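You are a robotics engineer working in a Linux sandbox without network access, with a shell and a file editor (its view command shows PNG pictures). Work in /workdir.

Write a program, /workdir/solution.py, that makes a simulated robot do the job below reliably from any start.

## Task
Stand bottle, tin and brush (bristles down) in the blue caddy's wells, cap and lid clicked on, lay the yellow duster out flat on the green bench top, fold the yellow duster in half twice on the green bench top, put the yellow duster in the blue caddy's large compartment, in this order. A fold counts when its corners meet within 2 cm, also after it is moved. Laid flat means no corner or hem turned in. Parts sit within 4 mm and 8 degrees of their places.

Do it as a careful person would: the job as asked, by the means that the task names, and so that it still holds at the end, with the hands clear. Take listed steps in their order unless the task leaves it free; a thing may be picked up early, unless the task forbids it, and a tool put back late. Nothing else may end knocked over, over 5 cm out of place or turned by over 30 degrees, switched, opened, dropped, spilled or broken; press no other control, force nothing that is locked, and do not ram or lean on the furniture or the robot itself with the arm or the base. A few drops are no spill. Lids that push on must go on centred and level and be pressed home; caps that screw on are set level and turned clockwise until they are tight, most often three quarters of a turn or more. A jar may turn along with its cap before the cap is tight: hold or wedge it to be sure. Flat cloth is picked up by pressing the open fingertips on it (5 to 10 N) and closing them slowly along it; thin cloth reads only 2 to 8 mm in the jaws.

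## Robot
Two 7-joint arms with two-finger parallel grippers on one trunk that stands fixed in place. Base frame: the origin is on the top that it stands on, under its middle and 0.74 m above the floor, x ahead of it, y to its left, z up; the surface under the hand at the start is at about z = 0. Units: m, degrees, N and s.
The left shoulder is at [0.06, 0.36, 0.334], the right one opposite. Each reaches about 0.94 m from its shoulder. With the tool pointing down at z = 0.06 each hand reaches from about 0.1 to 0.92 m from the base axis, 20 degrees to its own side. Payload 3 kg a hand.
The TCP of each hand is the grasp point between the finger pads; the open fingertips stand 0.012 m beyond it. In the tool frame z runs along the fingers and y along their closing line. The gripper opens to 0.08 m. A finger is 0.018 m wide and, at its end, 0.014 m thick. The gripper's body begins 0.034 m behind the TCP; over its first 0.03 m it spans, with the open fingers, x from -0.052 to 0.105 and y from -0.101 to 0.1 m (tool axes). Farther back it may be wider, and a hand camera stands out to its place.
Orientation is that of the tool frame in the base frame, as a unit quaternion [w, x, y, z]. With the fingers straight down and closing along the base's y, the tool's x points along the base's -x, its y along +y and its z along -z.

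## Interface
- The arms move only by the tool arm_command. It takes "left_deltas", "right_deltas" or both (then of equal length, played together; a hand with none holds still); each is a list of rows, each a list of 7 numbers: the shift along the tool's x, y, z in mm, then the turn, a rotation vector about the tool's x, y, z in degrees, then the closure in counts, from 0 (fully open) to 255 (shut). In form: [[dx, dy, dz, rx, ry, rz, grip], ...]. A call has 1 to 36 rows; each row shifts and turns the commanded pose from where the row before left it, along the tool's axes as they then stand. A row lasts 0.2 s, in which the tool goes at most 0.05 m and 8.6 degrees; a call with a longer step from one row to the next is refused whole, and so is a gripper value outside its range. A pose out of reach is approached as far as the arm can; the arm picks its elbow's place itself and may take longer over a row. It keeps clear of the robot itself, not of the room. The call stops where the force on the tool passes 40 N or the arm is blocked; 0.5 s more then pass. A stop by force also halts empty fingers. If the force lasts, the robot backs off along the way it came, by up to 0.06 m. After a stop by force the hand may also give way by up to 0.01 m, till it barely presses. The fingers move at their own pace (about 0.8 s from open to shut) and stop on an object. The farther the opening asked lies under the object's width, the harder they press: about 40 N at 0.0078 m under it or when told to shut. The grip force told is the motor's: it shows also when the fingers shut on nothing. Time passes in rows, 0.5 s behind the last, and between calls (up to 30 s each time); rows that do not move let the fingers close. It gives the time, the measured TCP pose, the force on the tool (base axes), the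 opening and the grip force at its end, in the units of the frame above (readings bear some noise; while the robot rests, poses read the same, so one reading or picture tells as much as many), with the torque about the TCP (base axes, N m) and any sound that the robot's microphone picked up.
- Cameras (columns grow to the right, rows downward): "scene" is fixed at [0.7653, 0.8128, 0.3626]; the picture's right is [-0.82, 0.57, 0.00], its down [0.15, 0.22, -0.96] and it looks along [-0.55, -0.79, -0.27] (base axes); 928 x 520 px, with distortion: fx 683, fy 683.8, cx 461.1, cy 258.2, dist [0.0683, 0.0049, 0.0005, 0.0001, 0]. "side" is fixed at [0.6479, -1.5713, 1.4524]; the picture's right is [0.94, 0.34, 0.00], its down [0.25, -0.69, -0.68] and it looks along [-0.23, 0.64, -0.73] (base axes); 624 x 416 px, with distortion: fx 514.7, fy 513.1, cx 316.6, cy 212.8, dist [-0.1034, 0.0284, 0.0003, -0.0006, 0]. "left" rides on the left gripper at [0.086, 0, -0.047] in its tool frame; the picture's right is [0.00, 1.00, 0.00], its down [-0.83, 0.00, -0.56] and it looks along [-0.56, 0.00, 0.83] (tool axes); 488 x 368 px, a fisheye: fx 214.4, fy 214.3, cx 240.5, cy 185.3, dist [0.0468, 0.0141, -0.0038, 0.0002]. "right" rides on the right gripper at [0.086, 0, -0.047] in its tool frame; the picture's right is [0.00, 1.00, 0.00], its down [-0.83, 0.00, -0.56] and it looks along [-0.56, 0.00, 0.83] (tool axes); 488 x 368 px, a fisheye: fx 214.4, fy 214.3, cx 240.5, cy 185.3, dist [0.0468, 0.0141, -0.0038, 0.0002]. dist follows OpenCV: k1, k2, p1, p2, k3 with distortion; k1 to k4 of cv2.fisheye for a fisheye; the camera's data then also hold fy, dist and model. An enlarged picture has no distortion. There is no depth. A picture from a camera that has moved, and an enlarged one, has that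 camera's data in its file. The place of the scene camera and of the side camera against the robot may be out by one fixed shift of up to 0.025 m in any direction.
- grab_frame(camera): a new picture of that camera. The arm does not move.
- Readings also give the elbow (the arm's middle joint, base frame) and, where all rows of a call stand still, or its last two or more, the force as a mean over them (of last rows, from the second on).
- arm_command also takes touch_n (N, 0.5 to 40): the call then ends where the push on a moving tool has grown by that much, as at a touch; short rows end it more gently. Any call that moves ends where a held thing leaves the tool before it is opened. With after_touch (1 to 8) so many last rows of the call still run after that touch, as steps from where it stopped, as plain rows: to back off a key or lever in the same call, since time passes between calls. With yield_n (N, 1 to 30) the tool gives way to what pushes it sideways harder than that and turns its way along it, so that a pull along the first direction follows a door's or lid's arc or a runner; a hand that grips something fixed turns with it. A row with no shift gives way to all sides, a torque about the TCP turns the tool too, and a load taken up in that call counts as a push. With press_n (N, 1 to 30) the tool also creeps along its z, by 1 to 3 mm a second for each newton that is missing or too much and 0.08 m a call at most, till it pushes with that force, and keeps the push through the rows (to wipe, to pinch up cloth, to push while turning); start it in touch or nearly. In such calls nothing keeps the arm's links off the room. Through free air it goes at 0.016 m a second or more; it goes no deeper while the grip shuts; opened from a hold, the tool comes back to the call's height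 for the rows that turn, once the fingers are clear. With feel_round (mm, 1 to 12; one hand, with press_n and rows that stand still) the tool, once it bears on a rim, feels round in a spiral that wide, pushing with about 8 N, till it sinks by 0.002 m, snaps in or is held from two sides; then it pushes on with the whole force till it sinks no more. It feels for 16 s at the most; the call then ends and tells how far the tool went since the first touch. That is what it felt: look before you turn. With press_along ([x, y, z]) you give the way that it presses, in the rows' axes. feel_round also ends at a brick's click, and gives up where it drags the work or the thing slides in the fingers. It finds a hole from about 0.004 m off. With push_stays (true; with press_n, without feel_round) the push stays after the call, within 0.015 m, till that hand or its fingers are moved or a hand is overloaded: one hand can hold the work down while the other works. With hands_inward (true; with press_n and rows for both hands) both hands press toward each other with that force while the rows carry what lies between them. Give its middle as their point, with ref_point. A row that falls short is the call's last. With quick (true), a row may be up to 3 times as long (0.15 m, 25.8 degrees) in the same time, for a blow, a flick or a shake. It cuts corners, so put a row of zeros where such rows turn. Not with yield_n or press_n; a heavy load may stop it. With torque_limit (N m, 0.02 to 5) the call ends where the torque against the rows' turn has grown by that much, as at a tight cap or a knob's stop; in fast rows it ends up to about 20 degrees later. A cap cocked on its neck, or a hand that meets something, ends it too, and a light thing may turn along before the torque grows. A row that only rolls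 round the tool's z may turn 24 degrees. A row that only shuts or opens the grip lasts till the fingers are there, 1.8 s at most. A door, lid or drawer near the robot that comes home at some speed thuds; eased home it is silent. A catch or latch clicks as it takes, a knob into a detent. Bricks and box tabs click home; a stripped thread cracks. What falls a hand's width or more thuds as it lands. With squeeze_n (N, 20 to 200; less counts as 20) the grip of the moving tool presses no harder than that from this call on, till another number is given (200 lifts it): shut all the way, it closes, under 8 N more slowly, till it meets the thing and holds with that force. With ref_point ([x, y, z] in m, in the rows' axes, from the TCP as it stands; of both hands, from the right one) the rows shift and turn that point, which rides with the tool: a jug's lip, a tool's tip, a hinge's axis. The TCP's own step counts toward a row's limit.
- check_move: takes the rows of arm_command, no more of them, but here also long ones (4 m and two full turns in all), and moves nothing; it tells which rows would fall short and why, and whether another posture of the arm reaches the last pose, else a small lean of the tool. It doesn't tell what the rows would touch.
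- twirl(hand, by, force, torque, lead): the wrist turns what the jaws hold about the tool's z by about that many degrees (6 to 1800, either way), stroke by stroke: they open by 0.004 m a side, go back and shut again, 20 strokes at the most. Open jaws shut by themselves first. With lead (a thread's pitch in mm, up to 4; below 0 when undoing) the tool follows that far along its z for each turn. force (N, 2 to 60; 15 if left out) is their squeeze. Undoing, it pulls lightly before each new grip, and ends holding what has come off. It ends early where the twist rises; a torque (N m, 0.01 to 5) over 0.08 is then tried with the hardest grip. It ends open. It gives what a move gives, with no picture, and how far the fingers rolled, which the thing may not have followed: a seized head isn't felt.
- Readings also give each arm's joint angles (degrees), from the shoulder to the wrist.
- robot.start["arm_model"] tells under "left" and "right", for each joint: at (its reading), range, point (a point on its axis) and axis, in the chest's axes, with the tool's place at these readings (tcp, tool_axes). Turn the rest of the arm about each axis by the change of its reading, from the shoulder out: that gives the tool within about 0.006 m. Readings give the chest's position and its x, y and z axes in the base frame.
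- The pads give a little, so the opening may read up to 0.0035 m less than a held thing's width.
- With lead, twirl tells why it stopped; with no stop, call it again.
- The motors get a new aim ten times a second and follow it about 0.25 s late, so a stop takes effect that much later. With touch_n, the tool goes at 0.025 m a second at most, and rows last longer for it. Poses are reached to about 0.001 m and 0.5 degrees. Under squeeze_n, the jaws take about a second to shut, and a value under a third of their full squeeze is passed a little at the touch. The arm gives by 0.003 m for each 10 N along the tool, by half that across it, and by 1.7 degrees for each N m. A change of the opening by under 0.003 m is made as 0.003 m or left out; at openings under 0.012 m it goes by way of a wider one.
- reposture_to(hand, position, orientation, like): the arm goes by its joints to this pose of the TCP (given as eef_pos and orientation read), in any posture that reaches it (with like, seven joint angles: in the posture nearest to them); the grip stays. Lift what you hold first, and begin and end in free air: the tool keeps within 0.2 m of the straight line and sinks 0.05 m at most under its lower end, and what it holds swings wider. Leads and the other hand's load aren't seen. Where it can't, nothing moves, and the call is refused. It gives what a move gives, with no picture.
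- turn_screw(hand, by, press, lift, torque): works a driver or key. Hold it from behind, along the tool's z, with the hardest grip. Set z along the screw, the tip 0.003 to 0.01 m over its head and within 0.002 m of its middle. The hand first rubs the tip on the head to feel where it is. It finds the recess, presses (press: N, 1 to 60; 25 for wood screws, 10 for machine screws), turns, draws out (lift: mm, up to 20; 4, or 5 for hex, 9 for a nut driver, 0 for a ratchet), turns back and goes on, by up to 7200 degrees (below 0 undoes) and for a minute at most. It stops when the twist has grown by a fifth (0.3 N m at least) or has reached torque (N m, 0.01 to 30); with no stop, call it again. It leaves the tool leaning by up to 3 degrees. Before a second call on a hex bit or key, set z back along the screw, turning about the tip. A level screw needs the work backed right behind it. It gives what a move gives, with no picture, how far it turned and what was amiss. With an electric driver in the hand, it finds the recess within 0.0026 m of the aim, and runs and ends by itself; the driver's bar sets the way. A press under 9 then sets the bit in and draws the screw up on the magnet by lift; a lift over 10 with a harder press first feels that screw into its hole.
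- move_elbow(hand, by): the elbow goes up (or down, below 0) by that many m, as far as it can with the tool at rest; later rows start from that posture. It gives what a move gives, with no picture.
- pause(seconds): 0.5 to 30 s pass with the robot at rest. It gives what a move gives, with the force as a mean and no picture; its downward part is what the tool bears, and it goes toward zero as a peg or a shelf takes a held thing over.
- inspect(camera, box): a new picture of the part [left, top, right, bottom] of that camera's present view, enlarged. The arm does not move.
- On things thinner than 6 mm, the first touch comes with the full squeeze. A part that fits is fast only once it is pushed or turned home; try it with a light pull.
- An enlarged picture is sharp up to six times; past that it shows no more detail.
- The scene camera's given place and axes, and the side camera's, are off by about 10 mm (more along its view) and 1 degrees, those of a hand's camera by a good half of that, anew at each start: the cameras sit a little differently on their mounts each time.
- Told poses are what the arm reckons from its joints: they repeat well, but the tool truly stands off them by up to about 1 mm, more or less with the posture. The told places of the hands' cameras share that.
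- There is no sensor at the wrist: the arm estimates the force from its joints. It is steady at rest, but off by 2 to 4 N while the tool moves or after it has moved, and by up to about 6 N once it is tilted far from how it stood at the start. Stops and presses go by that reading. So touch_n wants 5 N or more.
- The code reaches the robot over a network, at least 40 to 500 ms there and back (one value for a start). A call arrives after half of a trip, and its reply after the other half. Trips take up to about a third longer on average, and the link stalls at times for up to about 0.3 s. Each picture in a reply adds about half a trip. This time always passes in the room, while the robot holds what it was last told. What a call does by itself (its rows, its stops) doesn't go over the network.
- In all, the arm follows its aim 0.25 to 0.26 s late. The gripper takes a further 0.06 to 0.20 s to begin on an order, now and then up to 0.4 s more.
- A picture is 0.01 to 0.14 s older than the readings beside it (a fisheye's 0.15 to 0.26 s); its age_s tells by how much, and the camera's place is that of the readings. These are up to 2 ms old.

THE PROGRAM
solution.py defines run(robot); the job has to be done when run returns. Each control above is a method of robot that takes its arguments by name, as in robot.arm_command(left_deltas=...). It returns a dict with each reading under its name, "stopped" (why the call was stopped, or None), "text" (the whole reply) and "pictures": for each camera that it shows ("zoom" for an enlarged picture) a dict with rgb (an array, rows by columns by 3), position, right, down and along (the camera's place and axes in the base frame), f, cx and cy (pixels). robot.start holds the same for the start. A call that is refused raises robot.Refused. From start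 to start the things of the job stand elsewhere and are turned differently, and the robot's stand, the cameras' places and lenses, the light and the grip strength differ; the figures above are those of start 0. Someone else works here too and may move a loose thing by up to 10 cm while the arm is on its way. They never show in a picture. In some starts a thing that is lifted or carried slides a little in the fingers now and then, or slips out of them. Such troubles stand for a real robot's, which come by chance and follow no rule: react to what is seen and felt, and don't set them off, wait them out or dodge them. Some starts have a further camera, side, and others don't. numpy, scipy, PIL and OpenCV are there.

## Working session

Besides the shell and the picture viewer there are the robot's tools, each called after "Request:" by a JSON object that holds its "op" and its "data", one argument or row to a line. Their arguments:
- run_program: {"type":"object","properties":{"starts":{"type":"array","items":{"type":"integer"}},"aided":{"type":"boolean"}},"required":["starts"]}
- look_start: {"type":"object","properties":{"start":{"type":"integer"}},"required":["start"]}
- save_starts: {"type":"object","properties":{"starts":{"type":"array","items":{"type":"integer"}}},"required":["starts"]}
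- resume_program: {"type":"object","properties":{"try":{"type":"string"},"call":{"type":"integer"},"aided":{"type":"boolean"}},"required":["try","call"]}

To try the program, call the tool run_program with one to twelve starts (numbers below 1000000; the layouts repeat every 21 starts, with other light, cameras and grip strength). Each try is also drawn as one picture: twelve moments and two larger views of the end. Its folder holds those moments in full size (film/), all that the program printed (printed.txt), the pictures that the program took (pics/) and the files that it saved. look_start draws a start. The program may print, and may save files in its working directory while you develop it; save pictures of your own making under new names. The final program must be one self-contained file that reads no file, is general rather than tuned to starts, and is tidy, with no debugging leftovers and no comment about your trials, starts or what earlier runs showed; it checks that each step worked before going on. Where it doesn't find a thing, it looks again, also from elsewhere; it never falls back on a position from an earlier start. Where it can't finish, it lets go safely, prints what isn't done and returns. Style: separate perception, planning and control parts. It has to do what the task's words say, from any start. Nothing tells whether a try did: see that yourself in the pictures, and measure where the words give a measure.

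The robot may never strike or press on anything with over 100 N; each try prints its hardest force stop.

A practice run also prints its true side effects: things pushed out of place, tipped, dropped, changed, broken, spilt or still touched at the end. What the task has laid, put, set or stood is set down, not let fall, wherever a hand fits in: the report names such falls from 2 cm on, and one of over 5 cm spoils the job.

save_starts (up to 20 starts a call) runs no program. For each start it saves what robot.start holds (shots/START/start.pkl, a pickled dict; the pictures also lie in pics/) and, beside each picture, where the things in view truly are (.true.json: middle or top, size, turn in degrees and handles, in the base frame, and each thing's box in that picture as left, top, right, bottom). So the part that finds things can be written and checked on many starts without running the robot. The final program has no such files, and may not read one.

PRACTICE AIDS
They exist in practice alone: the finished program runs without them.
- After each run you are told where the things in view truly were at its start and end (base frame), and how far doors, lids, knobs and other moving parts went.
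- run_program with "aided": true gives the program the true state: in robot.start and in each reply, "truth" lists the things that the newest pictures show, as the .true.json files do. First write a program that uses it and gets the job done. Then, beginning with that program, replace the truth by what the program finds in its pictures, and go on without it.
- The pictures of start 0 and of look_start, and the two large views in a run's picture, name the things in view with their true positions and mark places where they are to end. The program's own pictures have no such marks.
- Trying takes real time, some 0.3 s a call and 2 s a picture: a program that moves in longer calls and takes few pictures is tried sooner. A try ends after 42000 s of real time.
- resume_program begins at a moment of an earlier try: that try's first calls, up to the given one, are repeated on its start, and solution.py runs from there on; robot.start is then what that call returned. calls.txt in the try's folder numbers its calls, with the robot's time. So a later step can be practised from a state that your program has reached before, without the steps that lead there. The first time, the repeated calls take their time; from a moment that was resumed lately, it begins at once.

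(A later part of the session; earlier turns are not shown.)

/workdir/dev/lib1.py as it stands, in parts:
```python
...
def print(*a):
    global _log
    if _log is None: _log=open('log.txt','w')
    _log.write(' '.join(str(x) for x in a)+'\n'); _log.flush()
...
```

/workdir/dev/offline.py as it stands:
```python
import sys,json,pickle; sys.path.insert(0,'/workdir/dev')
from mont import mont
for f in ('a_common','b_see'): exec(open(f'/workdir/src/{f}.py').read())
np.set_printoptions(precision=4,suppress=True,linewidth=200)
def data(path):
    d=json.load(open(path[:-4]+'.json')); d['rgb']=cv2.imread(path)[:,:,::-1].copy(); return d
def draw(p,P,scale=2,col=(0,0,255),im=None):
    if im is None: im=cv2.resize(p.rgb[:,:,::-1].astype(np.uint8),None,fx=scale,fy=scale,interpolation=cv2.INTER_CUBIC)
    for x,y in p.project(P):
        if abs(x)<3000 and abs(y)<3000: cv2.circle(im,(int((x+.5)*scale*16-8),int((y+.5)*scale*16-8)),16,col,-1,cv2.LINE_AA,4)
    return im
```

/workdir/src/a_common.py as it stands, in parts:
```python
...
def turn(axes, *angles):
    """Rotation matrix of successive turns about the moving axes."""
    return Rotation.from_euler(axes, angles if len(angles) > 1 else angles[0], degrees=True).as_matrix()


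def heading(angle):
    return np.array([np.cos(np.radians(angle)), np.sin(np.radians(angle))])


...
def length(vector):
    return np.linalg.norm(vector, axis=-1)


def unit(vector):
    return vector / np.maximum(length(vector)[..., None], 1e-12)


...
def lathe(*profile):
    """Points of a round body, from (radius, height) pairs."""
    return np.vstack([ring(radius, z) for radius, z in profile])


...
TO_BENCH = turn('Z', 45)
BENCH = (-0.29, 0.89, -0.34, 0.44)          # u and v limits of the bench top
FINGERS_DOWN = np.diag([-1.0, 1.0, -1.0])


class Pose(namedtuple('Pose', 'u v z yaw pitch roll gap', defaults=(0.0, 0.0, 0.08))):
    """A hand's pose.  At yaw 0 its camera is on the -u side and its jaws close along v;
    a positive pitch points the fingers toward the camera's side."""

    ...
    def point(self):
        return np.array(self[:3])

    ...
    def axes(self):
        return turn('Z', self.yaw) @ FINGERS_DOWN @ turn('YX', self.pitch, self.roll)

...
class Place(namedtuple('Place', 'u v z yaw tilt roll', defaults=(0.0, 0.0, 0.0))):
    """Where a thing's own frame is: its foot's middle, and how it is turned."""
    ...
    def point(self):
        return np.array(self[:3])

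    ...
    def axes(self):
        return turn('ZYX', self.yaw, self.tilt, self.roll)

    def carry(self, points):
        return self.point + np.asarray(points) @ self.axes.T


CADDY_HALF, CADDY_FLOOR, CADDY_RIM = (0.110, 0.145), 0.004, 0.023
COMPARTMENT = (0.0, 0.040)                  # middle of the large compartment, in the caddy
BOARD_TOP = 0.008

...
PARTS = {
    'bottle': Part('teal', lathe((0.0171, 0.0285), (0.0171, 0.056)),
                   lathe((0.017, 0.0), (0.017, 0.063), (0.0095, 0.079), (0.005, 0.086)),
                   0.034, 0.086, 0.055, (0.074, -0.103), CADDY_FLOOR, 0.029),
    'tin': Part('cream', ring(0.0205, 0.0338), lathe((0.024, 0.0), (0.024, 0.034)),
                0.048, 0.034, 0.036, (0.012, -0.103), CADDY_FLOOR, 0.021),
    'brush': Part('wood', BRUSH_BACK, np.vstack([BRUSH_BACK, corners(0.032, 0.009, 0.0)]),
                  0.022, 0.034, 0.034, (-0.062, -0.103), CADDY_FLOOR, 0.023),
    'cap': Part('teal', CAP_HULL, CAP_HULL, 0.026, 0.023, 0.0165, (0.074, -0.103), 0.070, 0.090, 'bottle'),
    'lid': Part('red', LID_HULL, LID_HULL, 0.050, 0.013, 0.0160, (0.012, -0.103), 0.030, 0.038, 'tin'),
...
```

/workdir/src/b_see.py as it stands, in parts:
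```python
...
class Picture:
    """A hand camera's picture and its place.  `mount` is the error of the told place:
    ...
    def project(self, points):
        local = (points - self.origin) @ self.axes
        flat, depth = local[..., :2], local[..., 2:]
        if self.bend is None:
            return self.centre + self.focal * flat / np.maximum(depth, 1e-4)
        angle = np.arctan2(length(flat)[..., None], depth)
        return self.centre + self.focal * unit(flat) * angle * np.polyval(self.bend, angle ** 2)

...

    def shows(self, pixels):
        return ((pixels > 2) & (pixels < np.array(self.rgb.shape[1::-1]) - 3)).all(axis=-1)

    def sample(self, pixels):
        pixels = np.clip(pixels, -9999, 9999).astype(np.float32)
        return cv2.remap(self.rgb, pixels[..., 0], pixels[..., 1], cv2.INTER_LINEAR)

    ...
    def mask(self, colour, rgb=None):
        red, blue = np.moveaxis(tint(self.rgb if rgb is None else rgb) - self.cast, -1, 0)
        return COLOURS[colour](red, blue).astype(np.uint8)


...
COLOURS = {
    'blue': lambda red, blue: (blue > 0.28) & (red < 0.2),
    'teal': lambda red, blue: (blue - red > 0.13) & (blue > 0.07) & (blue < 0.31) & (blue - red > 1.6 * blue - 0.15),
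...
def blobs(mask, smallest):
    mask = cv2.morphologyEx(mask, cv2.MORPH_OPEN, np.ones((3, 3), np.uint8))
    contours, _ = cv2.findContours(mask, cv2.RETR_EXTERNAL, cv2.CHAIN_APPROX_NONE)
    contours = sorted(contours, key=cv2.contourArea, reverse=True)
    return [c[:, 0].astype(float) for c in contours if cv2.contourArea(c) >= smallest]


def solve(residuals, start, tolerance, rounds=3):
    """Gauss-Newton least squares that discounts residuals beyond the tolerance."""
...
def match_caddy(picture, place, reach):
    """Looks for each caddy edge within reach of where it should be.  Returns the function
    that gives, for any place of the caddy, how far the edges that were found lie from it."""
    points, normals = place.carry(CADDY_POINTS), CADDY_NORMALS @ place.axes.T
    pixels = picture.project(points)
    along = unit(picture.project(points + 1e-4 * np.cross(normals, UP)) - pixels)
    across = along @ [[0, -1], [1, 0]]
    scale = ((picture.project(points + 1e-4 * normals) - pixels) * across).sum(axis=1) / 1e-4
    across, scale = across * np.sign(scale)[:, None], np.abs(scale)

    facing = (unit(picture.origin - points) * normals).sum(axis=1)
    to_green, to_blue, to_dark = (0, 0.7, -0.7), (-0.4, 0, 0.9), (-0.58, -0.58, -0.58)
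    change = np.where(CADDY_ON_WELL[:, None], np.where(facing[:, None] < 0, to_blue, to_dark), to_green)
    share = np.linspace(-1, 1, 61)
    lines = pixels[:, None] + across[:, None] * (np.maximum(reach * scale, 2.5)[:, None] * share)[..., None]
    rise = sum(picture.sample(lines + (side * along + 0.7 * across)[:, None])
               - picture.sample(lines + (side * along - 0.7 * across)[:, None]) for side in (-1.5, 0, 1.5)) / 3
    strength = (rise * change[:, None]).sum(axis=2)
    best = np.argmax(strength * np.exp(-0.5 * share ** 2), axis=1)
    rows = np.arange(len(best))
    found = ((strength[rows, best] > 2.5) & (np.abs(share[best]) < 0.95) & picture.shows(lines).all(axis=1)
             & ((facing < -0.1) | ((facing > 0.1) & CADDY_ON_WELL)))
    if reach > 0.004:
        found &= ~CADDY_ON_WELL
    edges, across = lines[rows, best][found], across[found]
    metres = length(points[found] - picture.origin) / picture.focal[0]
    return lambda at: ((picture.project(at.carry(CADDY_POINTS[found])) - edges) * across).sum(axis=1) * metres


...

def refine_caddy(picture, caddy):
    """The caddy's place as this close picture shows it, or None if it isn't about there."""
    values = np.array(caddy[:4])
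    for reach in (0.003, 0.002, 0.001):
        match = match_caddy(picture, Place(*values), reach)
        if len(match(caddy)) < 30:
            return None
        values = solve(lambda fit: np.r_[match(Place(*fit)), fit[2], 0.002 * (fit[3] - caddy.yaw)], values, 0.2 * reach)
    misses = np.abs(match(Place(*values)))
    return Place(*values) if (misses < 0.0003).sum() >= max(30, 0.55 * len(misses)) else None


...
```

View /workdir/my/m1.png

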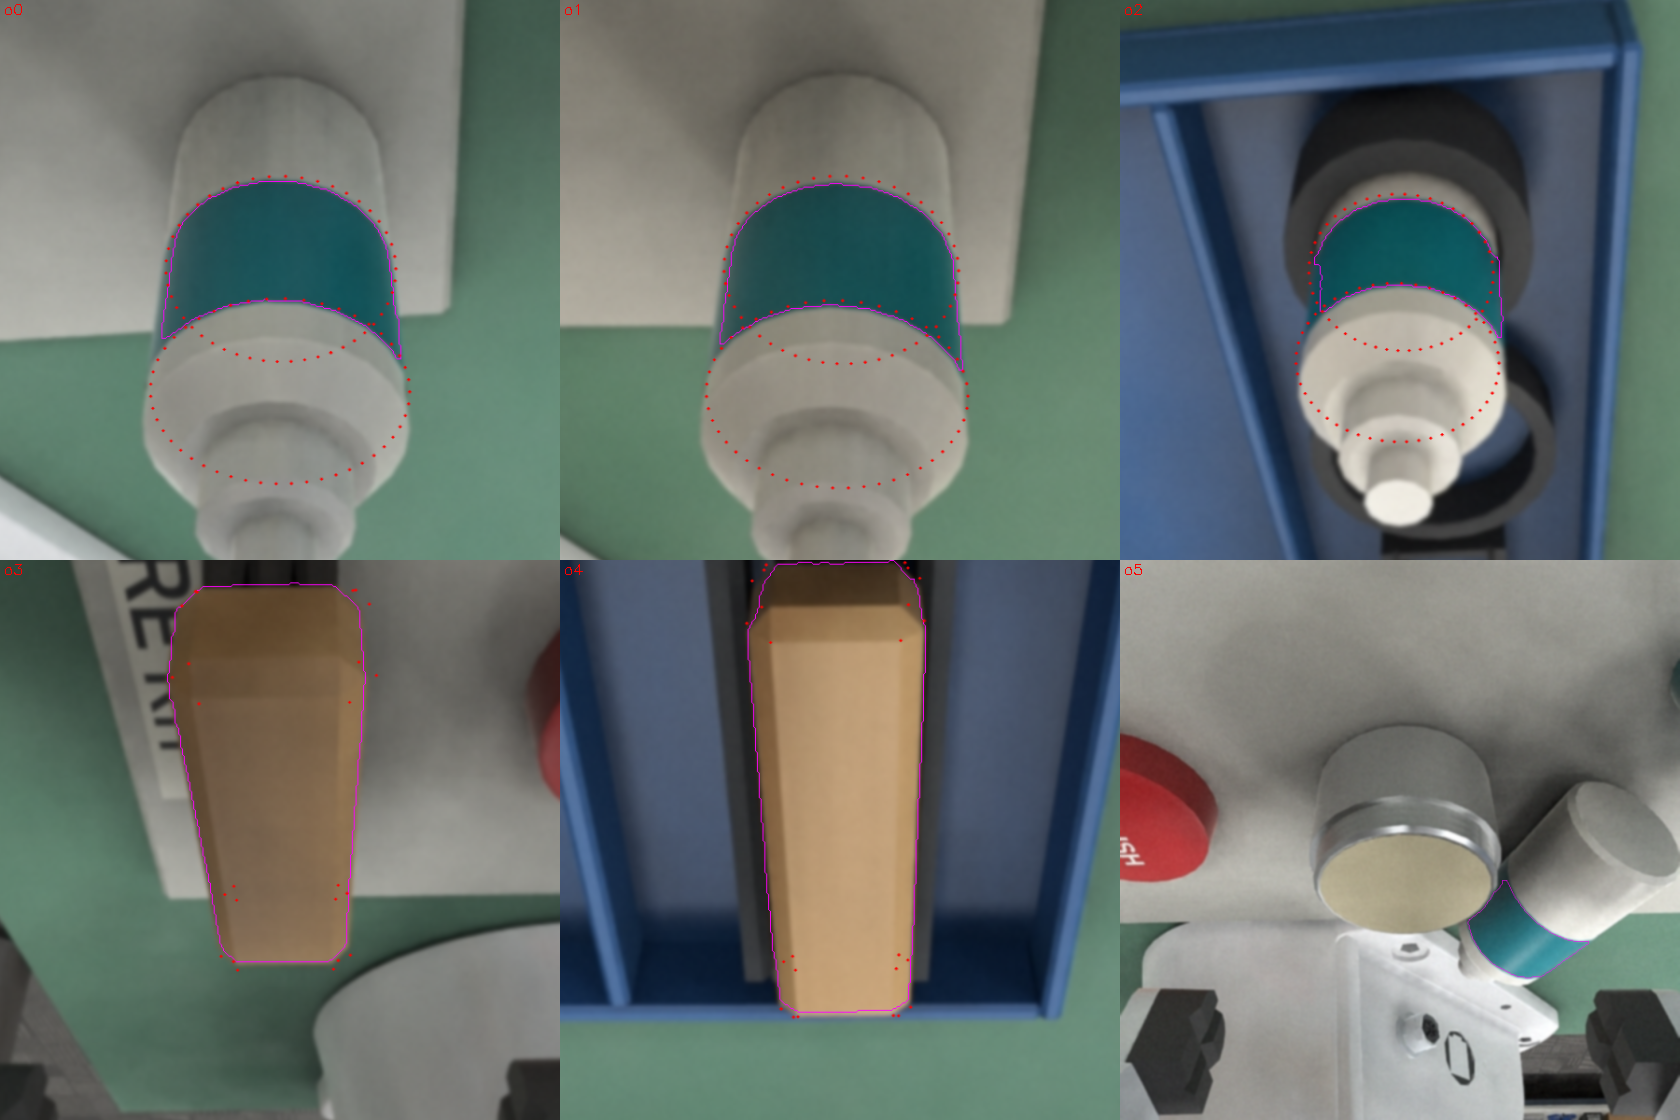

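```bash
cd /workdir; python3 - <<'EOF'
s=open('src/a_common.py').read()
s=s.replace("lathe((0.0171, 0.0285), (0.0171, 0.056))","lathe((0.0169, 0.0295), (0.0169, 0.0552))")
s=s.replace("lathe((0.017, 0.0), (0.017, 0.063), (0.0095, 0.079), (0.005, 0.086)),\n                   0.034, 0.086, 0.055, (0.074, -0.103), CADDY_FLOOR, 0.029)","lathe((0.017, 0.0), (0.017, 0.063), (0.0095, 0.079), (0.005, 0.086)),\n                   0.034, 0.086, 0.052, (0.074, -0.103), CADDY_FLOOR, 0.026)")
s=s.replace("CADDY_FLOOR, 0.021)","CADDY_FLOOR, 0.018)").replace("(-0.062, -0.103), CADDY_FLOOR, 0.023)","(-0.062, -0.103), CADDY_FLOOR, 0.020)")
s=s.replace("0.070, 0.090, 'bottle')","0.0725, 0.090, 'bottle')")
s=s.replace("""    def carry(self, points):
        return self.point + np.asarray(points) @ self.axes.T
""","""    def carry(self, points):
        return self.point + np.asarray(points) @ self.axes.T

    @property
    def upright(self):
        return self.tilt == 0 and self.roll == 0
""")
s=s.replace("FINGERS_DOWN = np.diag([-1.0, 1.0, -1.0])\n","""FINGERS_DOWN = np.diag([-1.0, 1.0, -1.0])


def on_bench(point, margin=0.0):
    return BENCH[0] + margin < point[0] < BENCH[1] - margin and BENCH[2] + margin < point[1] < BENCH[3] - margin
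""")
s+='''
def seat_of(name, caddy):
    """The place where a part is to end."""
    return Place(*caddy.carry([*PARTS[name].well, PARTS[name].seat]), caddy.yaw)


'''
open('src/a_common.py','w').write(s)

s=open('src/b_see.py').read()
s=s[:s.index('def refine_caddy')]+'''def track_caddy(picture, caddy):
    """The caddy's place as this picture shows it, or None if it isn't about where it was."""
    values = np.array(caddy[:4])
    for reach in (0.015, 0.007, 0.003, 0.002, 0.001):
        match = match_caddy(picture, Place(*values), reach)
        if len(match(caddy)) < 15:
            return None
        values = solve(lambda fit: np.r_[match(Place(*fit)), 10 * fit[2], 0.0005 * (fit[3] - caddy.yaw)],
                       values, 0.15 * reach)
    place = Place(values[0], values[1], 0.0, values[3])
    pixel = length(place.point - picture.origin) / picture.focal[0]
    misses = np.abs(match(place))
    return place if (misses < max(0.0003, 0.5 * pixel)).sum() >= max(40, 0.55 * len(misses)) else None


# ---- the parts

Sighting = namedtuple('Sighting', 'place misfit')
DIRECTIONS = heading(np.arange(0, 360, 5))


def patch_misfit(picture, outline, name):
    """Returns the function that gives, for any place of a part, how far each point of a blob's outline
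    lies outside the part's coloured patch, and by how much the patch is wider than the blob."""
    rays = picture.rays(outline[::len(outline) // 60 + 1])
    sight = unit(rays.mean(axis=0))
    side = unit(np.cross(sight, picture.axes[:, 0]))
    frame = np.column_stack([side, np.cross(sight, side), sight])

    def spread(vectors):
        local = vectors @ frame
        return (local[:, :2] / local[:, 2:]) @ DIRECTIONS

    seen = spread(rays) + 0.5 / picture.focal[0]

    def misfit(place):
        patch = place.carry(PARTS[name].patch) - picture.origin
        extents = spread(patch)
        outside = (seen - extents.max(axis=0)).max(axis=1)
        wider = np.ptp(extents, axis=0) - np.ptp(seen, axis=0)
        if name == 'bottle':
            for end, outward in zip(np.split(np.arange(len(patch)), 2), (-1, 1)):
                if outward * patch[end[0]] @ place.axes[:, 2] < 0:
                    outside = np.maximum(outside, -(seen - extents[end].max(axis=0)).max(axis=1))
            wider = wider[[np.abs(wider).argmin()]]
        distance = length(patch.mean(axis=0))
        return outside * distance, wider * distance

    return misfit


def fit_part(picture, outline, name, posture):
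    """Fits a part, resting as `posture` says, to a blob: its place on the bench and its turn."""
    middle = posture.carry(PARTS[name].patch).mean(axis=0)
    spot = picture.spot(outline, middle[2]).mean(axis=0)
    place = posture._replace(u=spot[0] - middle[0], v=spot[1] - middle[1])
    free = ('u', 'v') if name != 'brush' and posture.upright else ('u', 'v', 'yaw')
    misfit = patch_misfit(picture, outline, name)
    values = [getattr(place, key) for key in free]
    for tolerance in (0.004, 0.0005):
        values = solve(lambda fit: misfit(place._replace(**dict(zip(free, fit))))[0], values, tolerance)
    place = place._replace(**dict(zip(free, values)))
    outside, wider = misfit(place)
    return Sighting(place, np.abs(outside).mean() + np.abs(wider).mean() / 4)


def postures(name, spot, caddy):
    """The ways in which a part may be resting near a spot."""
    part = PARTS[name]
    floors = [0.0, BOARD_TOP]
    if (np.abs((spot - caddy.point) @ caddy.axes)[:2] < CADDY_HALF).all():
        floors = [CADDY_FLOOR]
    heights = floors + [part.seat, part.mouth] * int(length((spot - seat_of(name, caddy).point)[:2]) < 0.1)
    turns = (0, 60, 120) if name == 'brush' else (0,)
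    standing = [Place(0, 0, z, yaw) for z in set(heights) for yaw in turns]
    on_side = dict(roll=90) if name == 'brush' else dict(tilt=90)
    lying = [Place(0, 0, z + part.width / 2, yaw, **on_side) for z in floors for yaw in (0, 60, 120)]
    return standing, lying * (name != 'lid')


def see_parts(picture, names, caddy):
    """The named parts that a picture shows."""
    sightings = {}
    for colour in {PARTS[name].colour for name in names}:
        rivals = [name for name in PARTS if PARTS[name].colour == colour]
        for outline in blobs(picture.mask(colour), 25):
            spot = picture.spot(outline, 0.03).mean(axis=0)
            pixel = length(spot - picture.origin) / picture.focal[0]
            size = 2 * cv2.minEnclosingCircle(outline.astype(np.float32))[1] * pixel
            if not (on_bench(spot) and 0.018 < size < 0.11 and picture.shows(outline).all()):
                continue
            for choices in zip(*(postures(name, spot, caddy) for name in rivals)):
                fits = [(fit_part(picture, outline, name, posture), name)
                        for name, choice in zip(rivals, choices) for posture in choice]
                if not fits:
                    continue
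                best, name = min(fits, key=lambda fit: fit[0].misfit)
                if best.misfit < 0.0007 + 0.6 * pixel:
                    if name in names and (name not in sightings or best.misfit < sightings[name].misfit):
                        sightings[name] = best
                    break
    return {name: sighting.place for name, sighting in sightings.items()}


'''
s=s.replace('''    def shows(self, pixels):''','''    def spot(self, pixels, z):
        """Where the rays of pixels meet a level plane."""
        rays = self.rays(pixels)
        return self.origin + rays * (z - self.origin[2]) / np.minimum(rays[:, 2:], -0.05)

    def shows(self, pixels):''')
open('src/b_see.py','w').write(s)
EOF
cat > dev/a16.py <<'EOF'
from a9 import *
import time
MM=pickle.load(open('my/cal2.pkl','rb')); MM[4]=pickle.load(open('my/cal.pkl','rb'))[4]; MM[4]=(MM[4][0]+[0,-.0019,.002,0,0,0],MM[4][1])
cad=Place(.6201,.2397,0,0)
for run,k in (('026',0),('026',3),('025',0),('025',4),('023',0),('023',4)):
    M,cast=MM[k]
    for f in sorted(glob.glob(f'runs/{run}_start{k}/pics/*.png')):
        if not('right' in f or 'zoom' in f) or '/000' in f or f.endswith(('026_start0/pics/017_zoom.png','026_start3/pics/017_zoom.png')): continue
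        q=Picture(data(f),M,cast); t=time.time(); r=see_parts(q,list(PARTS),cad); t=time.time()-t
        c=track_caddy(q,cad)
        print(run,k,f[-13:-4],'%.2fs'%t,'cad',None if c is None else np.round([c.u,c.v,c.yaw],4),' '.join('%s%s'%(n,np.round(p[:4],4).tolist() if p.upright else 'LYING%s'%np.round(p[:4],3).tolist()) for n,p in r.items()))
EOF
python3 dev/a16.py 2>&1 | cut -c1-250
```

```text
026 0 004_right 0.25s cad [ 0.62    0.2407 -0.0021] tin[-0.0475, 0.2263, 0.008, 0.0] brush[-0.0506, 0.3746, 0.0, -1.0877] bottle[-0.0898, 0.1407, 0.0, 0.0] lid[-0.0561, 0.3091, 0.0, 0.0]
026 0 006_right 0.12s cad [0.6197 0.2406 0.0193] 
026 0 /007_zoom 0.01s cad [0.62   0.2408 0.0764] 
026 0 010_right 0.07s cad [0.6202 0.2405 0.0304] 
026 0 /011_zoom 0.01s cad None 
026 0 013_right 0.27s cad [0.6201 0.2409 0.0665] bottle[-0.1348, 0.141, 0.0, 0.0]
026 0 /014_zoom 0.01s cad [0.6195 0.2405 0.2247] 
026 0 /019_zoom 0.09s cad None 
026 0 /022_zoom 0.11s cad None 
026 0 /025_zoom 0.01s cad [0.6195 0.2407 0.2006] 
026 0 /028_zoom 0.06s cad None 
026 0 /033_zoom 0.08s cad [0.6205 0.2405 0.5507] bottle[0.6954, 0.1379, 0.004, 0.0]
026 0 /035_zoom 0.06s cad None 
026 0 /039_zoom 0.02s cad None cap[-0.0125, 0.1519, 0.008, 0.0]
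026 0 /042_zoom 0.12s cad None 
026 0 /045_zoom 0.12s cad [0.6213 0.2408 0.5246] 
026 0 /049_zoom 0.04s cad [0.6209 0.2404 0.62  ] bottle[0.6966, 0.1375, 0.004, 0.0]
026 0 /056_zoom 0.04s cad [0.6211 0.2404 0.609 ] bottle[0.6964, 0.1377, 0.004, 0.0]
026 0 /062_zoom 0.04s cad [0.6199 0.2406 0.5824] bottle[0.6955, 0.138, 0.004, 0.0]
026 0 /068_zoom 0.02s cad [0.6195 0.2403 0.6378] bottle[0.6952, 0.1376, 0.004, 0.0]
026 0 /071_zoom 0.11s cad [0.6206 0.2404 0.6899] cap[0.6948, 0.1377, 0.0725, 0.0]
026 0 /075_zoom 0.01s cad None tin[-0.0484, 0.2272, 0.008, 0.0]
026 0 /077_zoom 0.04s cad None 
026 0 /081_zoom 0.10s cad [0.6211 0.2408 0.5031] 
026 0 /084_zoom 0.07s cad None tin[0.6347, 0.1374, 0.004, 0.0]
026 0 /087_zoom 0.05s cad [0.6217 0.2405 0.5454] tin[0.6349, 0.1375, 0.004, 0.0]
026 0 /091_zoom 0.04s cad None lid[-0.0477, 0.3074, 0.008, 0.0]
026 0 /093_zoom 0.04s cad None 
026 0 /096_zoom 0.06s cad [0.6214 0.2405 0.5752] tin[0.6347, 0.1376, 0.004, 0.0]
026 0 /100_zoom 0.06s cad [0.627  0.2404 0.621 ] 
026 0 /103_zoom 0.05s cad [0.6222 0.2406 0.4959] lid[0.6352, 0.1381, 0.03, 0.0]
026 3 003_right 0.15s cad [0.6188 0.24   0.2612] tin[-0.0577, 0.1974, 0.008, 0.0] brush[-0.0536, 0.3453, 0.0, -4.7419] bottle[-0.1029, 0.1131, 0.0, 0.0] lid[-0.0609, 0.2797, 0.0, 0.0]
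026 3 006_right 0.08s cad [0.6187 0.2395 0.1835] 
026 3 /007_zoom 0.01s cad [0.6194 0.2399 0.2041] 
026 3 010_right 0.09s cad [0.6195 0.2396 0.1169] 
026 3 /011_zoom 0.01s cad None 
026 3 013_right 0.16s cad [ 0.6199  0.24   -0.1479] brush[-0.0506, 0.352, 0.0, -9.4899] bottle[-0.1432, 0.1182, 0.0, 0.0]
026 3 /014_zoom 0.01s cad [0.6189 0.2398 0.2768] 
026 3 /019_zoom 0.02s cad None bottle[-0.103, 0.1187, 0.0, 0.0]
026 3 /022_zoom 0.06s cad None 
026 3 /025_zoom 0.01s cad [0.6194 0.2393 0.3299] 
026 3 /028_zoom 0.02s cad [0.6196 0.2393 0.1847] bottle[0.6966, 0.1372, 0.026, 0.0]
026 3 /033_zoom 0.03s cad [0.6196 0.2394 0.2219] bottle[0.6958, 0.137, 0.026, 0.0]
026 3 /038_zoom 0.16s cad None bottle[0.6945, 0.1375, 0.004, 0.0] capLYING[-0.032, 0.12, 0.021, 0.105]
026 3 /040_zoom 0.07s cad None 
026 3 /044_zoom 0.02s cad None cap[-0.0254, 0.1233, 0.008, 0.0]
026 3 /046_zoom 0.02s cad None cap[-0.0257, 0.1232, 0.008, 0.0]
026 3 /049_zoom 0.10s cad [0.6198 0.2396 0.505 ] 
026 3 /054_zoom 0.19s cad None tin[-0.1315, 0.2015, 0.0, 0.0]
026 3 /060_zoom 0.12s cad None 
026 3 /066_zoom 0.04s cad None 
026 3 /072_zoom 0.04s cad None 
026 3 /075_zoom 0.20s cad None cap[-0.0761, 0.1181, 0.0, 0.0]
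026 3 /079_zoom 0.01s cad None 
026 3 /082_zoom 0.03s cad None 
026 3 /085_zoom 0.06s cad [0.62  0.24  0.419] 
026 3 /088_zoom 0.09s cad None tin[0.6364, 0.1374, 0.004, 0.0]
026 3 /091_zoom 0.05s cad [0.623  0.2402 0.972 ] tin[0.6362, 0.1375, 0.004, 0.0]
026 3 /095_zoom 0.02s cad None lid[-0.0511, 0.2802, 0.008, 0.0]
026 3 /097_zoom 0.03s cad None 
026 3 /100_zoom 0.05s cad [0.6232 0.24   0.885 ] 
026 3 /104_zoom 0.12s cad None 
026 3 /107_zoom 0.05s cad [0.6226 0.2396 1.0128] lid[0.6353, 0.1368, 0.03, 0.0]
025 0 003_right 0.03s cad [0.6202 0.2407 0.0452] 
025 0 006_right 0.17s cad [0.62   0.2411 0.2036] brush[-0.0609, 0.3757, 0.0, -3.3946] bottleLYING[-0.234, 0.136, 0.017, -5.817] lid[-0.0691, 0.3103, 0.0, 0.0]
025 0 /010_zoom 0.02s cad None bottle[-0.0901, 0.1424, 0.0, 0.0]
025 0 /015_zoom 0.05s cad None bottle[-0.0837, 0.1459, 0.008, 0.0]
025 0 /019_zoom 0.02s cad None bottle[0.6958, 0.1492, 0.026, 0.0]
025 0 /021_zoom 0.03s cad None bottle[0.6958, 0.1492, 0.026, 0.0]
025 0 /027_zoom 0.03s cad None bottle[0.6965, 0.1514, 0.026, 0.0]
025 0 /031_zoom 0.02s cad None tin[-0.0471, 0.227, 0.008, 0.0]
025 0 /036_zoom 0.02s cad None 
025 0 /040_zoom 0.23s cad [0.6195 0.2403 0.1853] 
025 0 /042_zoom 0.09s cad None tin[0.6309, 0.1374, 0.004, 0.0]
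025 0 /046_zoom 0.03s cad None tin[0.6333, 0.1374, 0.004, 0.0]
025 0 /050_zoom 0.08s cad None 
025 0 /055_zoom 0.13s cad None 
025 0 /059_zoom 0.42s cad None capLYING[0.094, 0.104, 0.021, 10.692]
025 0 /062_zoom 0.54s cad None capLYING[0.027, 0.106, 0.013, -13.292]
025 0 /065_zoom 0.04s cad None brush[0.5581, 0.1366, 0.004, 0.6682]
025 0 /069_zoom 0.01s cad None 
025 0 /074_zoom 0.09s cad None capLYING[0.035, 0.102, 0.013, 18.413]
025 0 /078_zoom 0.05s cad None tin[0.6326, 0.1383, 0.004, 0.0] bottle[0.6995, 0.1533, 0.026, 0.0]
025 0 /080_zoom 0.08s cad None tin[0.6326, 0.1384, 0.004, 0.0] bottle[0.6995, 0.1531, 0.026, 0.0]
025 0 /088_zoom 0.08s cad None tin[0.633, 0.1383, 0.004, 0.0] bottle[0.6982, 0.1564, 0.026, 0.0]
025 0 /091_zoom 0.09s cad None lid[-0.0475, 0.3075, 0.008, 0.0]
025 0 /096_zoom 0.06s cad None 
025 0 /100_zoom 0.14s cad None 
025 0 /102_zoom 0.07s cad None 
025 0 /109_zoom 0.21s cad [ 0.6202  0.241  -0.0939] lid[0.6315, 0.138, 0.03, 0.0]
025 4 003_right 0.05s cad [0.6202 0.2381 0.0303] 
025 4 006_right 0.28s cad [0.6209 0.2398 0.19  ] brushLYING[-0.119, 0.41, 0.011, -4.254] bottle[-0.1156, 0.1429, 0.0, 0.0] capLYING[-0.053, 0.14, 0.013, 96.027] lid[-0.0864, 0.3096, 0.0, 0.0]
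025 4 /010_zoom 0.03s cad None bottle[-0.1147, 0.1444, 0.0, 0.0]
025 4 /014_zoom 0.13s cad None 
025 4 /019_zoom 0.04s cad [0.6209 0.239  0.1109] 
025 4 /021_zoom 0.20s cad [0.6209 0.2394 0.0558] tinLYING[-0.02, 0.052, 0.032, 67.08] cap[-0.0278, 0.151, 0.008, 0.0]
025 4 /025_zoom 0.01s cad None 
025 4 /028_zoom 0.10s cad None tin[-0.0714, 0.2276, 0.008, 0.0]
025 4 /033_zoom 0.13s cad None tin[-0.0722, 0.2198, 0.008, 0.0]
025 4 /037_zoom 0.15s cad None 
025 4 /039_zoom 0.05s cad None 
025 4 /043_zoom 0.01s cad None 
025 4 /047_zoom 0.01s cad None 
025 4 /051_zoom 0.01s cad None 
025 4 /055_zoom 0.13s cad None cap[-0.0934, 0.1503, 0.0, 0.0]
025 4 /057_zoom 0.16s cad None cap[-0.1283, 0.1523, 0.0, 0.0]
025 4 /061_zoom 0.01s cad None 
025 4 /065_zoom 0.09s cad None 
025 4 /069_zoom 0.09s cad None 
025 4 /074_zoom 0.15s cad None 
025 4 /076_zoom 0.09s cad None 
025 4 /081_zoom 0.12s cad None 
025 4 /085_zoom 0.04s cad None lid[-0.0678, 0.308, 0.008, 0.0]
025 4 /089_zoom 0.06s cad None lid[-0.0676, 0.3079, 0.008, 0.0]
025 4 /093_zoom 0.08s cad None 
025 4 /095_zoom 0.08s cad None 
025 4 /100_zoom 0.01s cad None 
023 0 002_right 0.12s cad None tin[-0.0481, 0.2268, 0.008, 0.0] brush[-0.0508, 0.3751, 0.0, -2.4699] cap[-0.02, 0.1491, 0.0, 0.0] bottle[-0.0923, 0.1392, 0.0, 0.0]
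023 0 /003_zoom 0.14s cad None 
023 0 006_right 0.03s cad [0.6204 0.2408 0.1259] 
023 0 /007_zoom 0.01s cad [0.6197 0.2415 0.2001] 
023 0 009_right 0.16s cad [0.62   0.2409 0.2041] brush[-0.0587, 0.3764, 0.0, -6.8415] bottle[-0.0922, 0.1403, 0.0, 0.0] lid[-0.0676, 0.3097, 0.0, 0.0]
023 0 /010_zoom 0.01s cad [0.6196 0.2406 0.095 ] 
023 0 013_right 0.14s cad [0.6199 0.241  0.1431] tin[-0.0373, 0.228, 0.008, 0.0] bottle[-0.0909, 0.1384, 0.0, 0.0]
023 0 /014_zoom 0.01s cad [0.6205 0.2404 0.0297] 
023 0 016_right 0.15s cad [0.6199 0.241  0.2454] cap[-0.0604, 0.1518, 0.0, 0.0]
023 0 /017_zoom 0.01s cad None 
023 0 020_right 0.13s cad [0.6199 0.2411 0.1116] capLYING[-0.044, 0.142, 0.013, 88.645] lid[-0.0849, 0.3154, 0.0, 0.0]
023 0 /021_zoom 0.01s cad None 
023 0 023_right 0.09s cad [0.6199 0.2411 0.05  ] cap[-0.0496, 0.1523, 0.0, 0.0] lid[-0.079, 0.3149, 0.0, 0.0]
023 0 /024_zoom 0.01s cad None 
023 0 027_right 0.17s cad None tin[-0.0448, 0.2268, 0.008, 0.0] brush[-0.0499, 0.3745, 0.0, -2.0741] bottle[-0.0904, 0.1401, 0.0, 0.0] lid[-0.0556, 0.3083, 0.0, 0.0]
023 0 /028_zoom 0.10s cad None 
023 0 030_right 0.07s cad None tin[-0.0473, 0.2278, 0.008, 0.0] brush[-0.0503, 0.3758, 0.0, -0.6277] cap[-0.0178, 0.1486, 0.0, 0.0] bottle[-0.0905, 0.1388, 0.0, 0.0] lid[-0.0465, 0.3073, 0.008, 0.0]
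023 0 /031_zoom 0.05s cad None tin[-0.0478, 0.227, 0.008, 0.0] brush[-0.052, 0.3762, 0.0, -0.6433] cap[-0.0177, 0.1482, 0.0, 0.0] bottle[-0.0913, 0.1384, 0.0, 0.0] lid[-0.053, 0.3086, 0.0, 0.0]
023 0 034_right 0.10s cad None tin[-0.0475, 0.2273, 0.008, 0.0] brush[-0.049, 0.3796, 0.0, -1.1649] cap[-0.0151, 0.1514, 0.0, 0.0] bottleLYING[-0.144, 0.137, 0.017, 2.777] lid[-0.0466, 0.3064, 0.008, 0.0]
023 0 /035_zoom 0.08s cad None 
023 0 037_right 0.20s cad None tin[-0.0471, 0.2274, 0.008, 0.0] brush[-0.0502, 0.3807, 0.0, -1.6998] cap[-0.016, 0.1521, 0.0, 0.0] bottle[-0.0896, 0.1421, 0.0, 0.0] lid[-0.0464, 0.3065, 0.008, 0.0]
023 0 /038_zoom 0.02s cad None cap[-0.0123, 0.1516, 0.008, 0.0]
023 0 040_right 0.08s cad None tin[-0.0472, 0.2277, 0.008, 0.0] brush[-0.0488, 0.3784, 0.0, -0.7365] cap[-0.0141, 0.1486, 0.0, 0.0] bottle[-0.0878, 0.1387, 0.0, 0.0] lid[-0.0462, 0.307, 0.008, 0.0]
023 0 /041_zoom 0.01s cad None tin[-0.0475, 0.2271, 0.008, 0.0]
023 0 044_right 0.07s cad None tin[-0.0471, 0.2275, 0.008, 0.0] brush[-0.0489, 0.3766, 0.0, -0.9207] cap[-0.0142, 0.1473, 0.0, 0.0] bottle[-0.088, 0.1377, 0.0, 0.0] lid[-0.0462, 0.3069, 0.008, 0.0]
023 0 /045_zoom 0.02s cad None lid[-0.0467, 0.3064, 0.008, 0.0]
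023 0 047_right 0.08s cad None tin[-0.0472, 0.2275, 0.008, 0.0] brush[-0.049, 0.3766, 0.0, -0.9858] cap[-0.0142, 0.147, 0.0, 0.0] bottle[-0.0882, 0.1374, 0.0, 0.0] lid[-0.0464, 0.3068, 0.008, 0.0]
023 0 /048_zoom 0.02s cad None brush[-0.0491, 0.3771, 0.0, -0.7714]
023 4 002_right 0.14s cad None tin[-0.0702, 0.2275, 0.008, 0.0] brush[-0.0689, 0.3752, 0.0, -3.3195] cap[-0.0458, 0.148, 0.0, 0.0] bottle[-0.1174, 0.1402, 0.0, 0.0]
023 4 /003_zoom 0.13s cad None 
023 4 006_right 0.04s cad [0.6202 0.2382 0.1785] 
023 4 /007_zoom 0.01s cad [0.6197 0.2391 0.1759] 
023 4 009_right 0.18s cad [0.6211 0.2398 0.088 ] brushLYING[-0.11, 0.41, 0.011, -1.075] bottle[-0.1221, 0.142, 0.0, 0.0] capLYING[-0.067, 0.151, 0.013, 0.168] lid[-0.0849, 0.3101, 0.0, 0.0]
023 4 /010_zoom 0.01s cad [0.6207 0.2394 0.0208] 
023 4 013_right 0.13s cad [0.6204 0.2406 0.1523] tin[-0.0847, 0.2272, 0.0, 0.0] bottle[-0.1213, 0.1414, 0.0, 0.0] capLYING[-0.063, 0.147, 0.013, 12.659] lid[-0.084, 0.3078, 0.0, 0.0]
023 4 /014_zoom 0.01s cad [0.621  0.2399 0.0852] 
023 4 016_right 0.14s cad [0.6211 0.2398 0.1672] 
023 4 /017_zoom 0.01s cad None 
023 4 020_right 0.09s cad [0.6211 0.2398 0.0348] 
023 4 /021_zoom 0.01s cad None 
023 4 023_right 0.03s cad [0.6209 0.2397 0.1114] 
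023 4 /024_zoom 0.01s cad None 
023 4 026_right 0.19s cad None tin[-0.0695, 0.2287, 0.008, 0.0] brush[-0.0673, 0.376, 0.0, -3.0579] cap[-0.046, 0.149, 0.0, 0.0] lid[-0.0664, 0.3075, 0.008, 0.0]
023 4 /027_zoom 0.29s cad None 
023 4 030_right 0.10s cad None tin[-0.0704, 0.2284, 0.008, 0.0] brush[-0.0691, 0.3764, 0.0, -3.4044] cap[-0.0434, 0.1483, 0.0, 0.0] bottle[-0.1159, 0.1407, 0.0, 0.0] lid[-0.0669, 0.3081, 0.008, 0.0]
023 4 /031_zoom 0.10s cad None tin[-0.0708, 0.228, 0.008, 0.0] brush[-0.0712, 0.3768, 0.0, -3.0155] cap[-0.0437, 0.1479, 0.0, 0.0] bottle[-0.1172, 0.1404, 0.0, 0.0] lid[-0.0673, 0.3076, 0.008, 0.0]
023 4 033_right 0.19s cad None tin[-0.0708, 0.229, 0.008, 0.0] brush[-0.0677, 0.381, 0.0, -0.5498] cap[-0.0404, 0.1509, 0.0, 0.0] bottleLYING[-0.166, 0.138, 0.025, 4.409] lid[-0.0674, 0.3085, 0.008, 0.0]
023 4 /034_zoom 0.12s cad None 
023 4 037_right 0.19s cad None tin[-0.0707, 0.2285, 0.008, 0.0] brush[-0.0694, 0.3818, 0.0, -3.5938] cap[-0.0415, 0.1518, 0.0, 0.0] bottle[-0.1152, 0.1441, 0.0, 0.0] lid[-0.0671, 0.3078, 0.008, 0.0]
023 4 /038_zoom 0.04s cad None cap[-0.0377, 0.1515, 0.008, 0.0]
023 4 040_right 0.10s cad None tin[-0.0703, 0.2284, 0.008, 0.0] brush[-0.0683, 0.3802, 0.0, -2.9512] cap[-0.0405, 0.1494, 0.0, 0.0] bottle[-0.114, 0.1422, 0.0, 0.0] lid[-0.0673, 0.3082, 0.008, 0.0]
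023 4 /041_zoom 0.02s cad None tin[-0.0707, 0.2277, 0.008, 0.0]
023 4 043_right 0.10s cad None tin[-0.0703, 0.2285, 0.008, 0.0] brush[-0.0682, 0.38, 0.0, -2.6141] cap[-0.0404, 0.1494, 0.0, 0.0] bottle[-0.114, 0.1422, 0.0, 0.0] lid[-0.0672, 0.3078, 0.008, 0.0]
023 4 /044_zoom 0.02s cad None lid[-0.0675, 0.3072, 0.008, 0.0]
023 4 046_right 0.10s cad None tin[-0.0703, 0.2285, 0.008, 0.0] brush[-0.0685, 0.3806, 0.0, -0.5021] cap[-0.0403, 0.1495, 0.0, 0.0] bottle[-0.114, 0.1422, 0.0, 0.0] lid[-0.0672, 0.3079, 0.008, 0.0]
023 4 /047_zoom 0.04s cad None brush[-0.065, 0.3731, 0.008, -1.3437]
```

```bash
cd /workdir; python3 - <<'EOF'
s=open('src/b_see.py').read()
a=s.index('def track_caddy'); b=s.index('# ---- the parts')
s=s[:a]+'''def track_caddy(picture, caddy):
    """The caddy's place as this picture shows it, or None if it isn't about where it was."""
    best, most = None, 50
    for reaches in ((0.003, 0.002, 0.001), (0.015, 0.007, 0.003, 0.002, 0.001)):
        values = np.array(caddy[:4])
        for reach in reaches:
            match = match_caddy(picture, Place(*values), reach)
            values = solve(lambda fit: np.r_[match(Place(*fit)), 10 * fit[2], 0.0005 * (fit[3] - caddy.yaw)],
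                           values, 0.15 * reach)
        place = Place(values[0], values[1], 0.0, values[3])
        misses = np.abs(match(place))
        hits = (misses < max(0.0003, 0.5 * picture.pixel(place.point))).sum()
        if hits > max(most, 0.55 * len(misses)):
            best, most = place, hits
    return best


'''+s[b:]
s=s.replace('''    def shows(self, pixels):''','''    def pixel(self, point):
        """The size of a pixel at a point."""
        return length(point - self.origin) / self.focal[0]

    def shows(self, pixels):''')
s=s.replace("    metres = length(points[found] - picture.origin) / picture.focal[0]\n","    metres = picture.pixel(points[found])\n")
s=s.replace("    'blue': lambda","    'green': lambda red, blue: (np.abs(red) < 0.15) & (np.abs(blue) < 0.12),\n    'blue': lambda")
s=s.replace("seen = spread(rays) + 0.5 / picture.focal[0]","seen = spread(rays) + 1 / picture.focal[0]")
a=s.index('def postures')
s=s[:a]+'''def postures(name, floors):
    """The ways in which a part may stand at these heights, and may lie at the first of them."""
    turns = (0, 60, 120)
    standing = [Place(0, 0, z, yaw) for z in floors for yaw in (turns if name == 'brush' else turns[:1])]
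    on_side = dict(roll=90) if name == 'brush' else dict(tilt=90)
    lying = [Place(0, 0, floors[0] + PARTS[name].width / 2, yaw, **on_side) for yaw in turns if name != 'lid']
    return standing, lying


def green_around(picture, name, place):
    """The share of what shows around a part's foot that is bare bench top."""
    hull = place.carry(PARTS[name].hull)
    foot = hull[hull[:, 2] < hull[:, 2].min() + 0.012]
    around = foot + 0.006 * unit((foot - foot.mean(axis=0)) * [1, 1, 0])
    around[:, 2] = hull[:, 2].min()
    outline = cv2.convexHull(picture.project(hull).astype(np.float32))
    pixels = np.array([p for p in picture.project(around) if cv2.pointPolygonTest(outline, tuple(p), False) < 0])
    return picture.mask('green', picture.sample(pixels[None])).mean() if len(pixels) else 0.0


def name_blob(picture, outline, names, caddy):
    """Which of the named parts a blob is, and where that is; standing is taken to be likelier than lying."""
    spot = picture.spot(outline, 0.03).mean(axis=0)
    in_caddy = (np.abs((spot - caddy.point) @ caddy.axes)[:2] < np.add(CADDY_HALF, 0.05)).all()
    fits = []
    for name in names:
        part = PARTS[name]
        at_well = in_caddy and length((spot - seat_of(name, caddy).point)[:2]) < 0.1
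        floors = [0.0] + [part.seat, part.mouth] * int(at_well)
        for handicap, choices in zip((1.0, 1.6), postures(name, floors)):
            for posture in choices:
                place, misfit = fit_part(picture, outline, name, posture)
                if in_caddy and place.z < part.seat + 0.02:
                    inside = (np.abs((place.point - caddy.point) @ caddy.axes)[:2] < CADDY_HALF).all()
                    if posture.z not in (part.seat, part.mouth) and inside:
                        place, misfit = fit_part(picture, outline, name, place._replace(z=place.z + CADDY_FLOOR))
                elif not in_caddy and green_around(picture, name, place) < 0.4:
                    place, misfit = fit_part(picture, outline, name, place._replace(z=place.z + BOARD_TOP))
                fits.append((handicap * misfit, name, place))
            if fits and min(fits)[0] < 0.0003 + 0.5 * picture.pixel(spot):
                break
    return min(fits)


def see_parts(picture, names, caddy):
    """The places of those of the named parts that a picture shows."""
    seen = []
    for colour in {PARTS[name].colour for name in names}:
        rivals = [name for name in PARTS if PARTS[name].colour == colour]
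        for outline in blobs(picture.mask(colour), 25):
            spot = picture.spot(outline, 0.03).mean(axis=0)
            pixel = picture.pixel(spot)
            size = 2 * cv2.minEnclosingCircle(outline.astype(np.float32))[1] * pixel
            if on_bench(spot) and 0.018 < size < 0.11 and picture.shows(outline).all():
                misfit, name, place = name_blob(picture, outline, rivals, caddy)
                if name in names and misfit < 0.0012 + 0.6 * pixel:
                    seen.append((misfit, name, place))
    return {name: place for _, name, place in sorted(seen, reverse=True)}


'''
open('src/b_see.py','w').write(s)
EOF
cat > dev/a16.py <<'EOF'
from a9 import *
import time
MM=pickle.load(open('my/cal2.pkl','rb')); MM[4]=pickle.load(open('my/cal.pkl','rb'))[4]; MM[4]=(MM[4][0]+[0,-.0019,.002,0,0,0],MM[4][1])
cad=Place(.6201,.2397,0,0)
TN={'bottle':'spray bottle','cap':'teal cap','tin':'polish tin','lid':'red lid','brush':'grille brush'}
for run,k in (('026',0),('026',3),('023',4)):
    M,cast=MM[k]; T={t['name']:t for f in glob.glob(f'shots/{k}/pics/*.true.json') for t in json.load(open(f))['things']}
    out=[]
    for f in sorted(glob.glob(f'runs/{run}_start{k}/pics/*.png')):
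        if not('right' in f or 'zoom' in f) or '/000' in f or f.endswith(('026_start0/pics/017_zoom.png','026_start3/pics/017_zoom.png')): continue
        q=Picture(data(f),M,cast); t=time.time(); r=see_parts(q,list(PARTS),cad); t=time.time()-t
        c=track_caddy(q,cad) if run=='026' else None
        def err(n,p):
            ref=TO_BENCH@T[TN[n]]['centre'] if p.u<.4 else seat_of(n,cad).point
            return '%s%s(%.1f %.1f z%d)'%(n,'' if p.upright else '-LY',(p.u-ref[0])*1000,(p.v-ref[1])*1000,round(p.z*1000))
        if r or c: out.append(f.split('/')[-1][:5]+(' %.1fs'%t if t>.4 else '')+(' C(%.1f %.1f)'%tuple((seat_of('tin',c).point-seat_of('tin',cad).point)[:2]*1000) if c else '')+' '+' '.join(err(n,p) for n,p in r.items()))
    print(run,k,' | '.join(out))
EOF
python3 dev/a16.py 2>&1
```

```text
026 0 004_r 0.4s C(-0.2 0.9)  | 006_r C(-0.3 0.8)  | 007_z C(0.1 1.1)  | 010_r C(0.2 0.8)  | 011_z C(-0.2 1.1)  | 013_r C(0.1 1.2) bottle-LY(-150.5 -32.4 z17) | 014_z C(-0.2 0.8)  | 025_z C(-0.2 1.0)  | 028_z C(-0.3 1.1)  | 033_z C(2.1 1.1) bottle(1.6 1.1 z4) | 035_z C(1.9 0.8)  | 045_z C(1.8 1.2)  | 049_z C(1.9 0.8) bottle(2.8 0.7 z4) | 056_z C(2.1 0.8) bottle(2.6 0.9 z4) | 062_z C(0.9 1.0) bottle(1.6 1.2 z4) | 068_z C(0.5 0.8) bottle(1.4 0.7 z4) | 071_z C(1.7 0.8) cap(0.8 0.9 z72) | 081_z C(1.9 1.2)  | 084_z C(2.1 0.4) tin(2.3 0.7 z4) | 087_z C(2.5 0.9) tin(2.7 0.8 z4) | 096_z C(2.3 0.9) tin(2.4 0.9 z4) | 100_z C(2.6 0.6) lid(2.5 0.5 z30) | 103_z C(3.0 1.0) lid(2.8 1.4 z30)
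026 3 003_r C(-0.8 0.3) bottle(31.9 -0.1 z8) | 006_r C(-1.1 -0.1)  | 007_z C(-0.3 0.2)  | 010_r C(-0.4 -0.1)  | 011_z C(-0.7 0.3)  | 013_r C(-0.4 0.2) bottle-LY(-197.1 -31.6 z17) brush(-12.5 96.1 z0) | 014_z C(-0.7 0.1)  | 025_z C(-0.1 -0.3)  | 028_z C(-0.1 -0.3) bottle(2.8 0.5 z26) | 033_z C(-0.1 -0.2) bottle(1.9 0.2 z26) | 038_z bottle(0.7 0.8 z4) | 040_z C(0.3 -0.4)  | 049_z C(0.6 0.1)  | 072_z bottle(-0.2 -1.5 z4) | 075_z 0.5s C(0.8 -1.3) bottle(0.8 -1.7 z4) | 085_z C(0.6 0.4)  | 088_z tin(4.1 0.7 z4) | 091_z C(4.7 0.7) tin(4.0 0.8 z4) | 100_z C(4.7 0.5)  | 107_z C(4.3 0.1) lid(2.9 0.1 z30)
023 4 009_r bottle-LY(-62.8 -39.3 z17)
```

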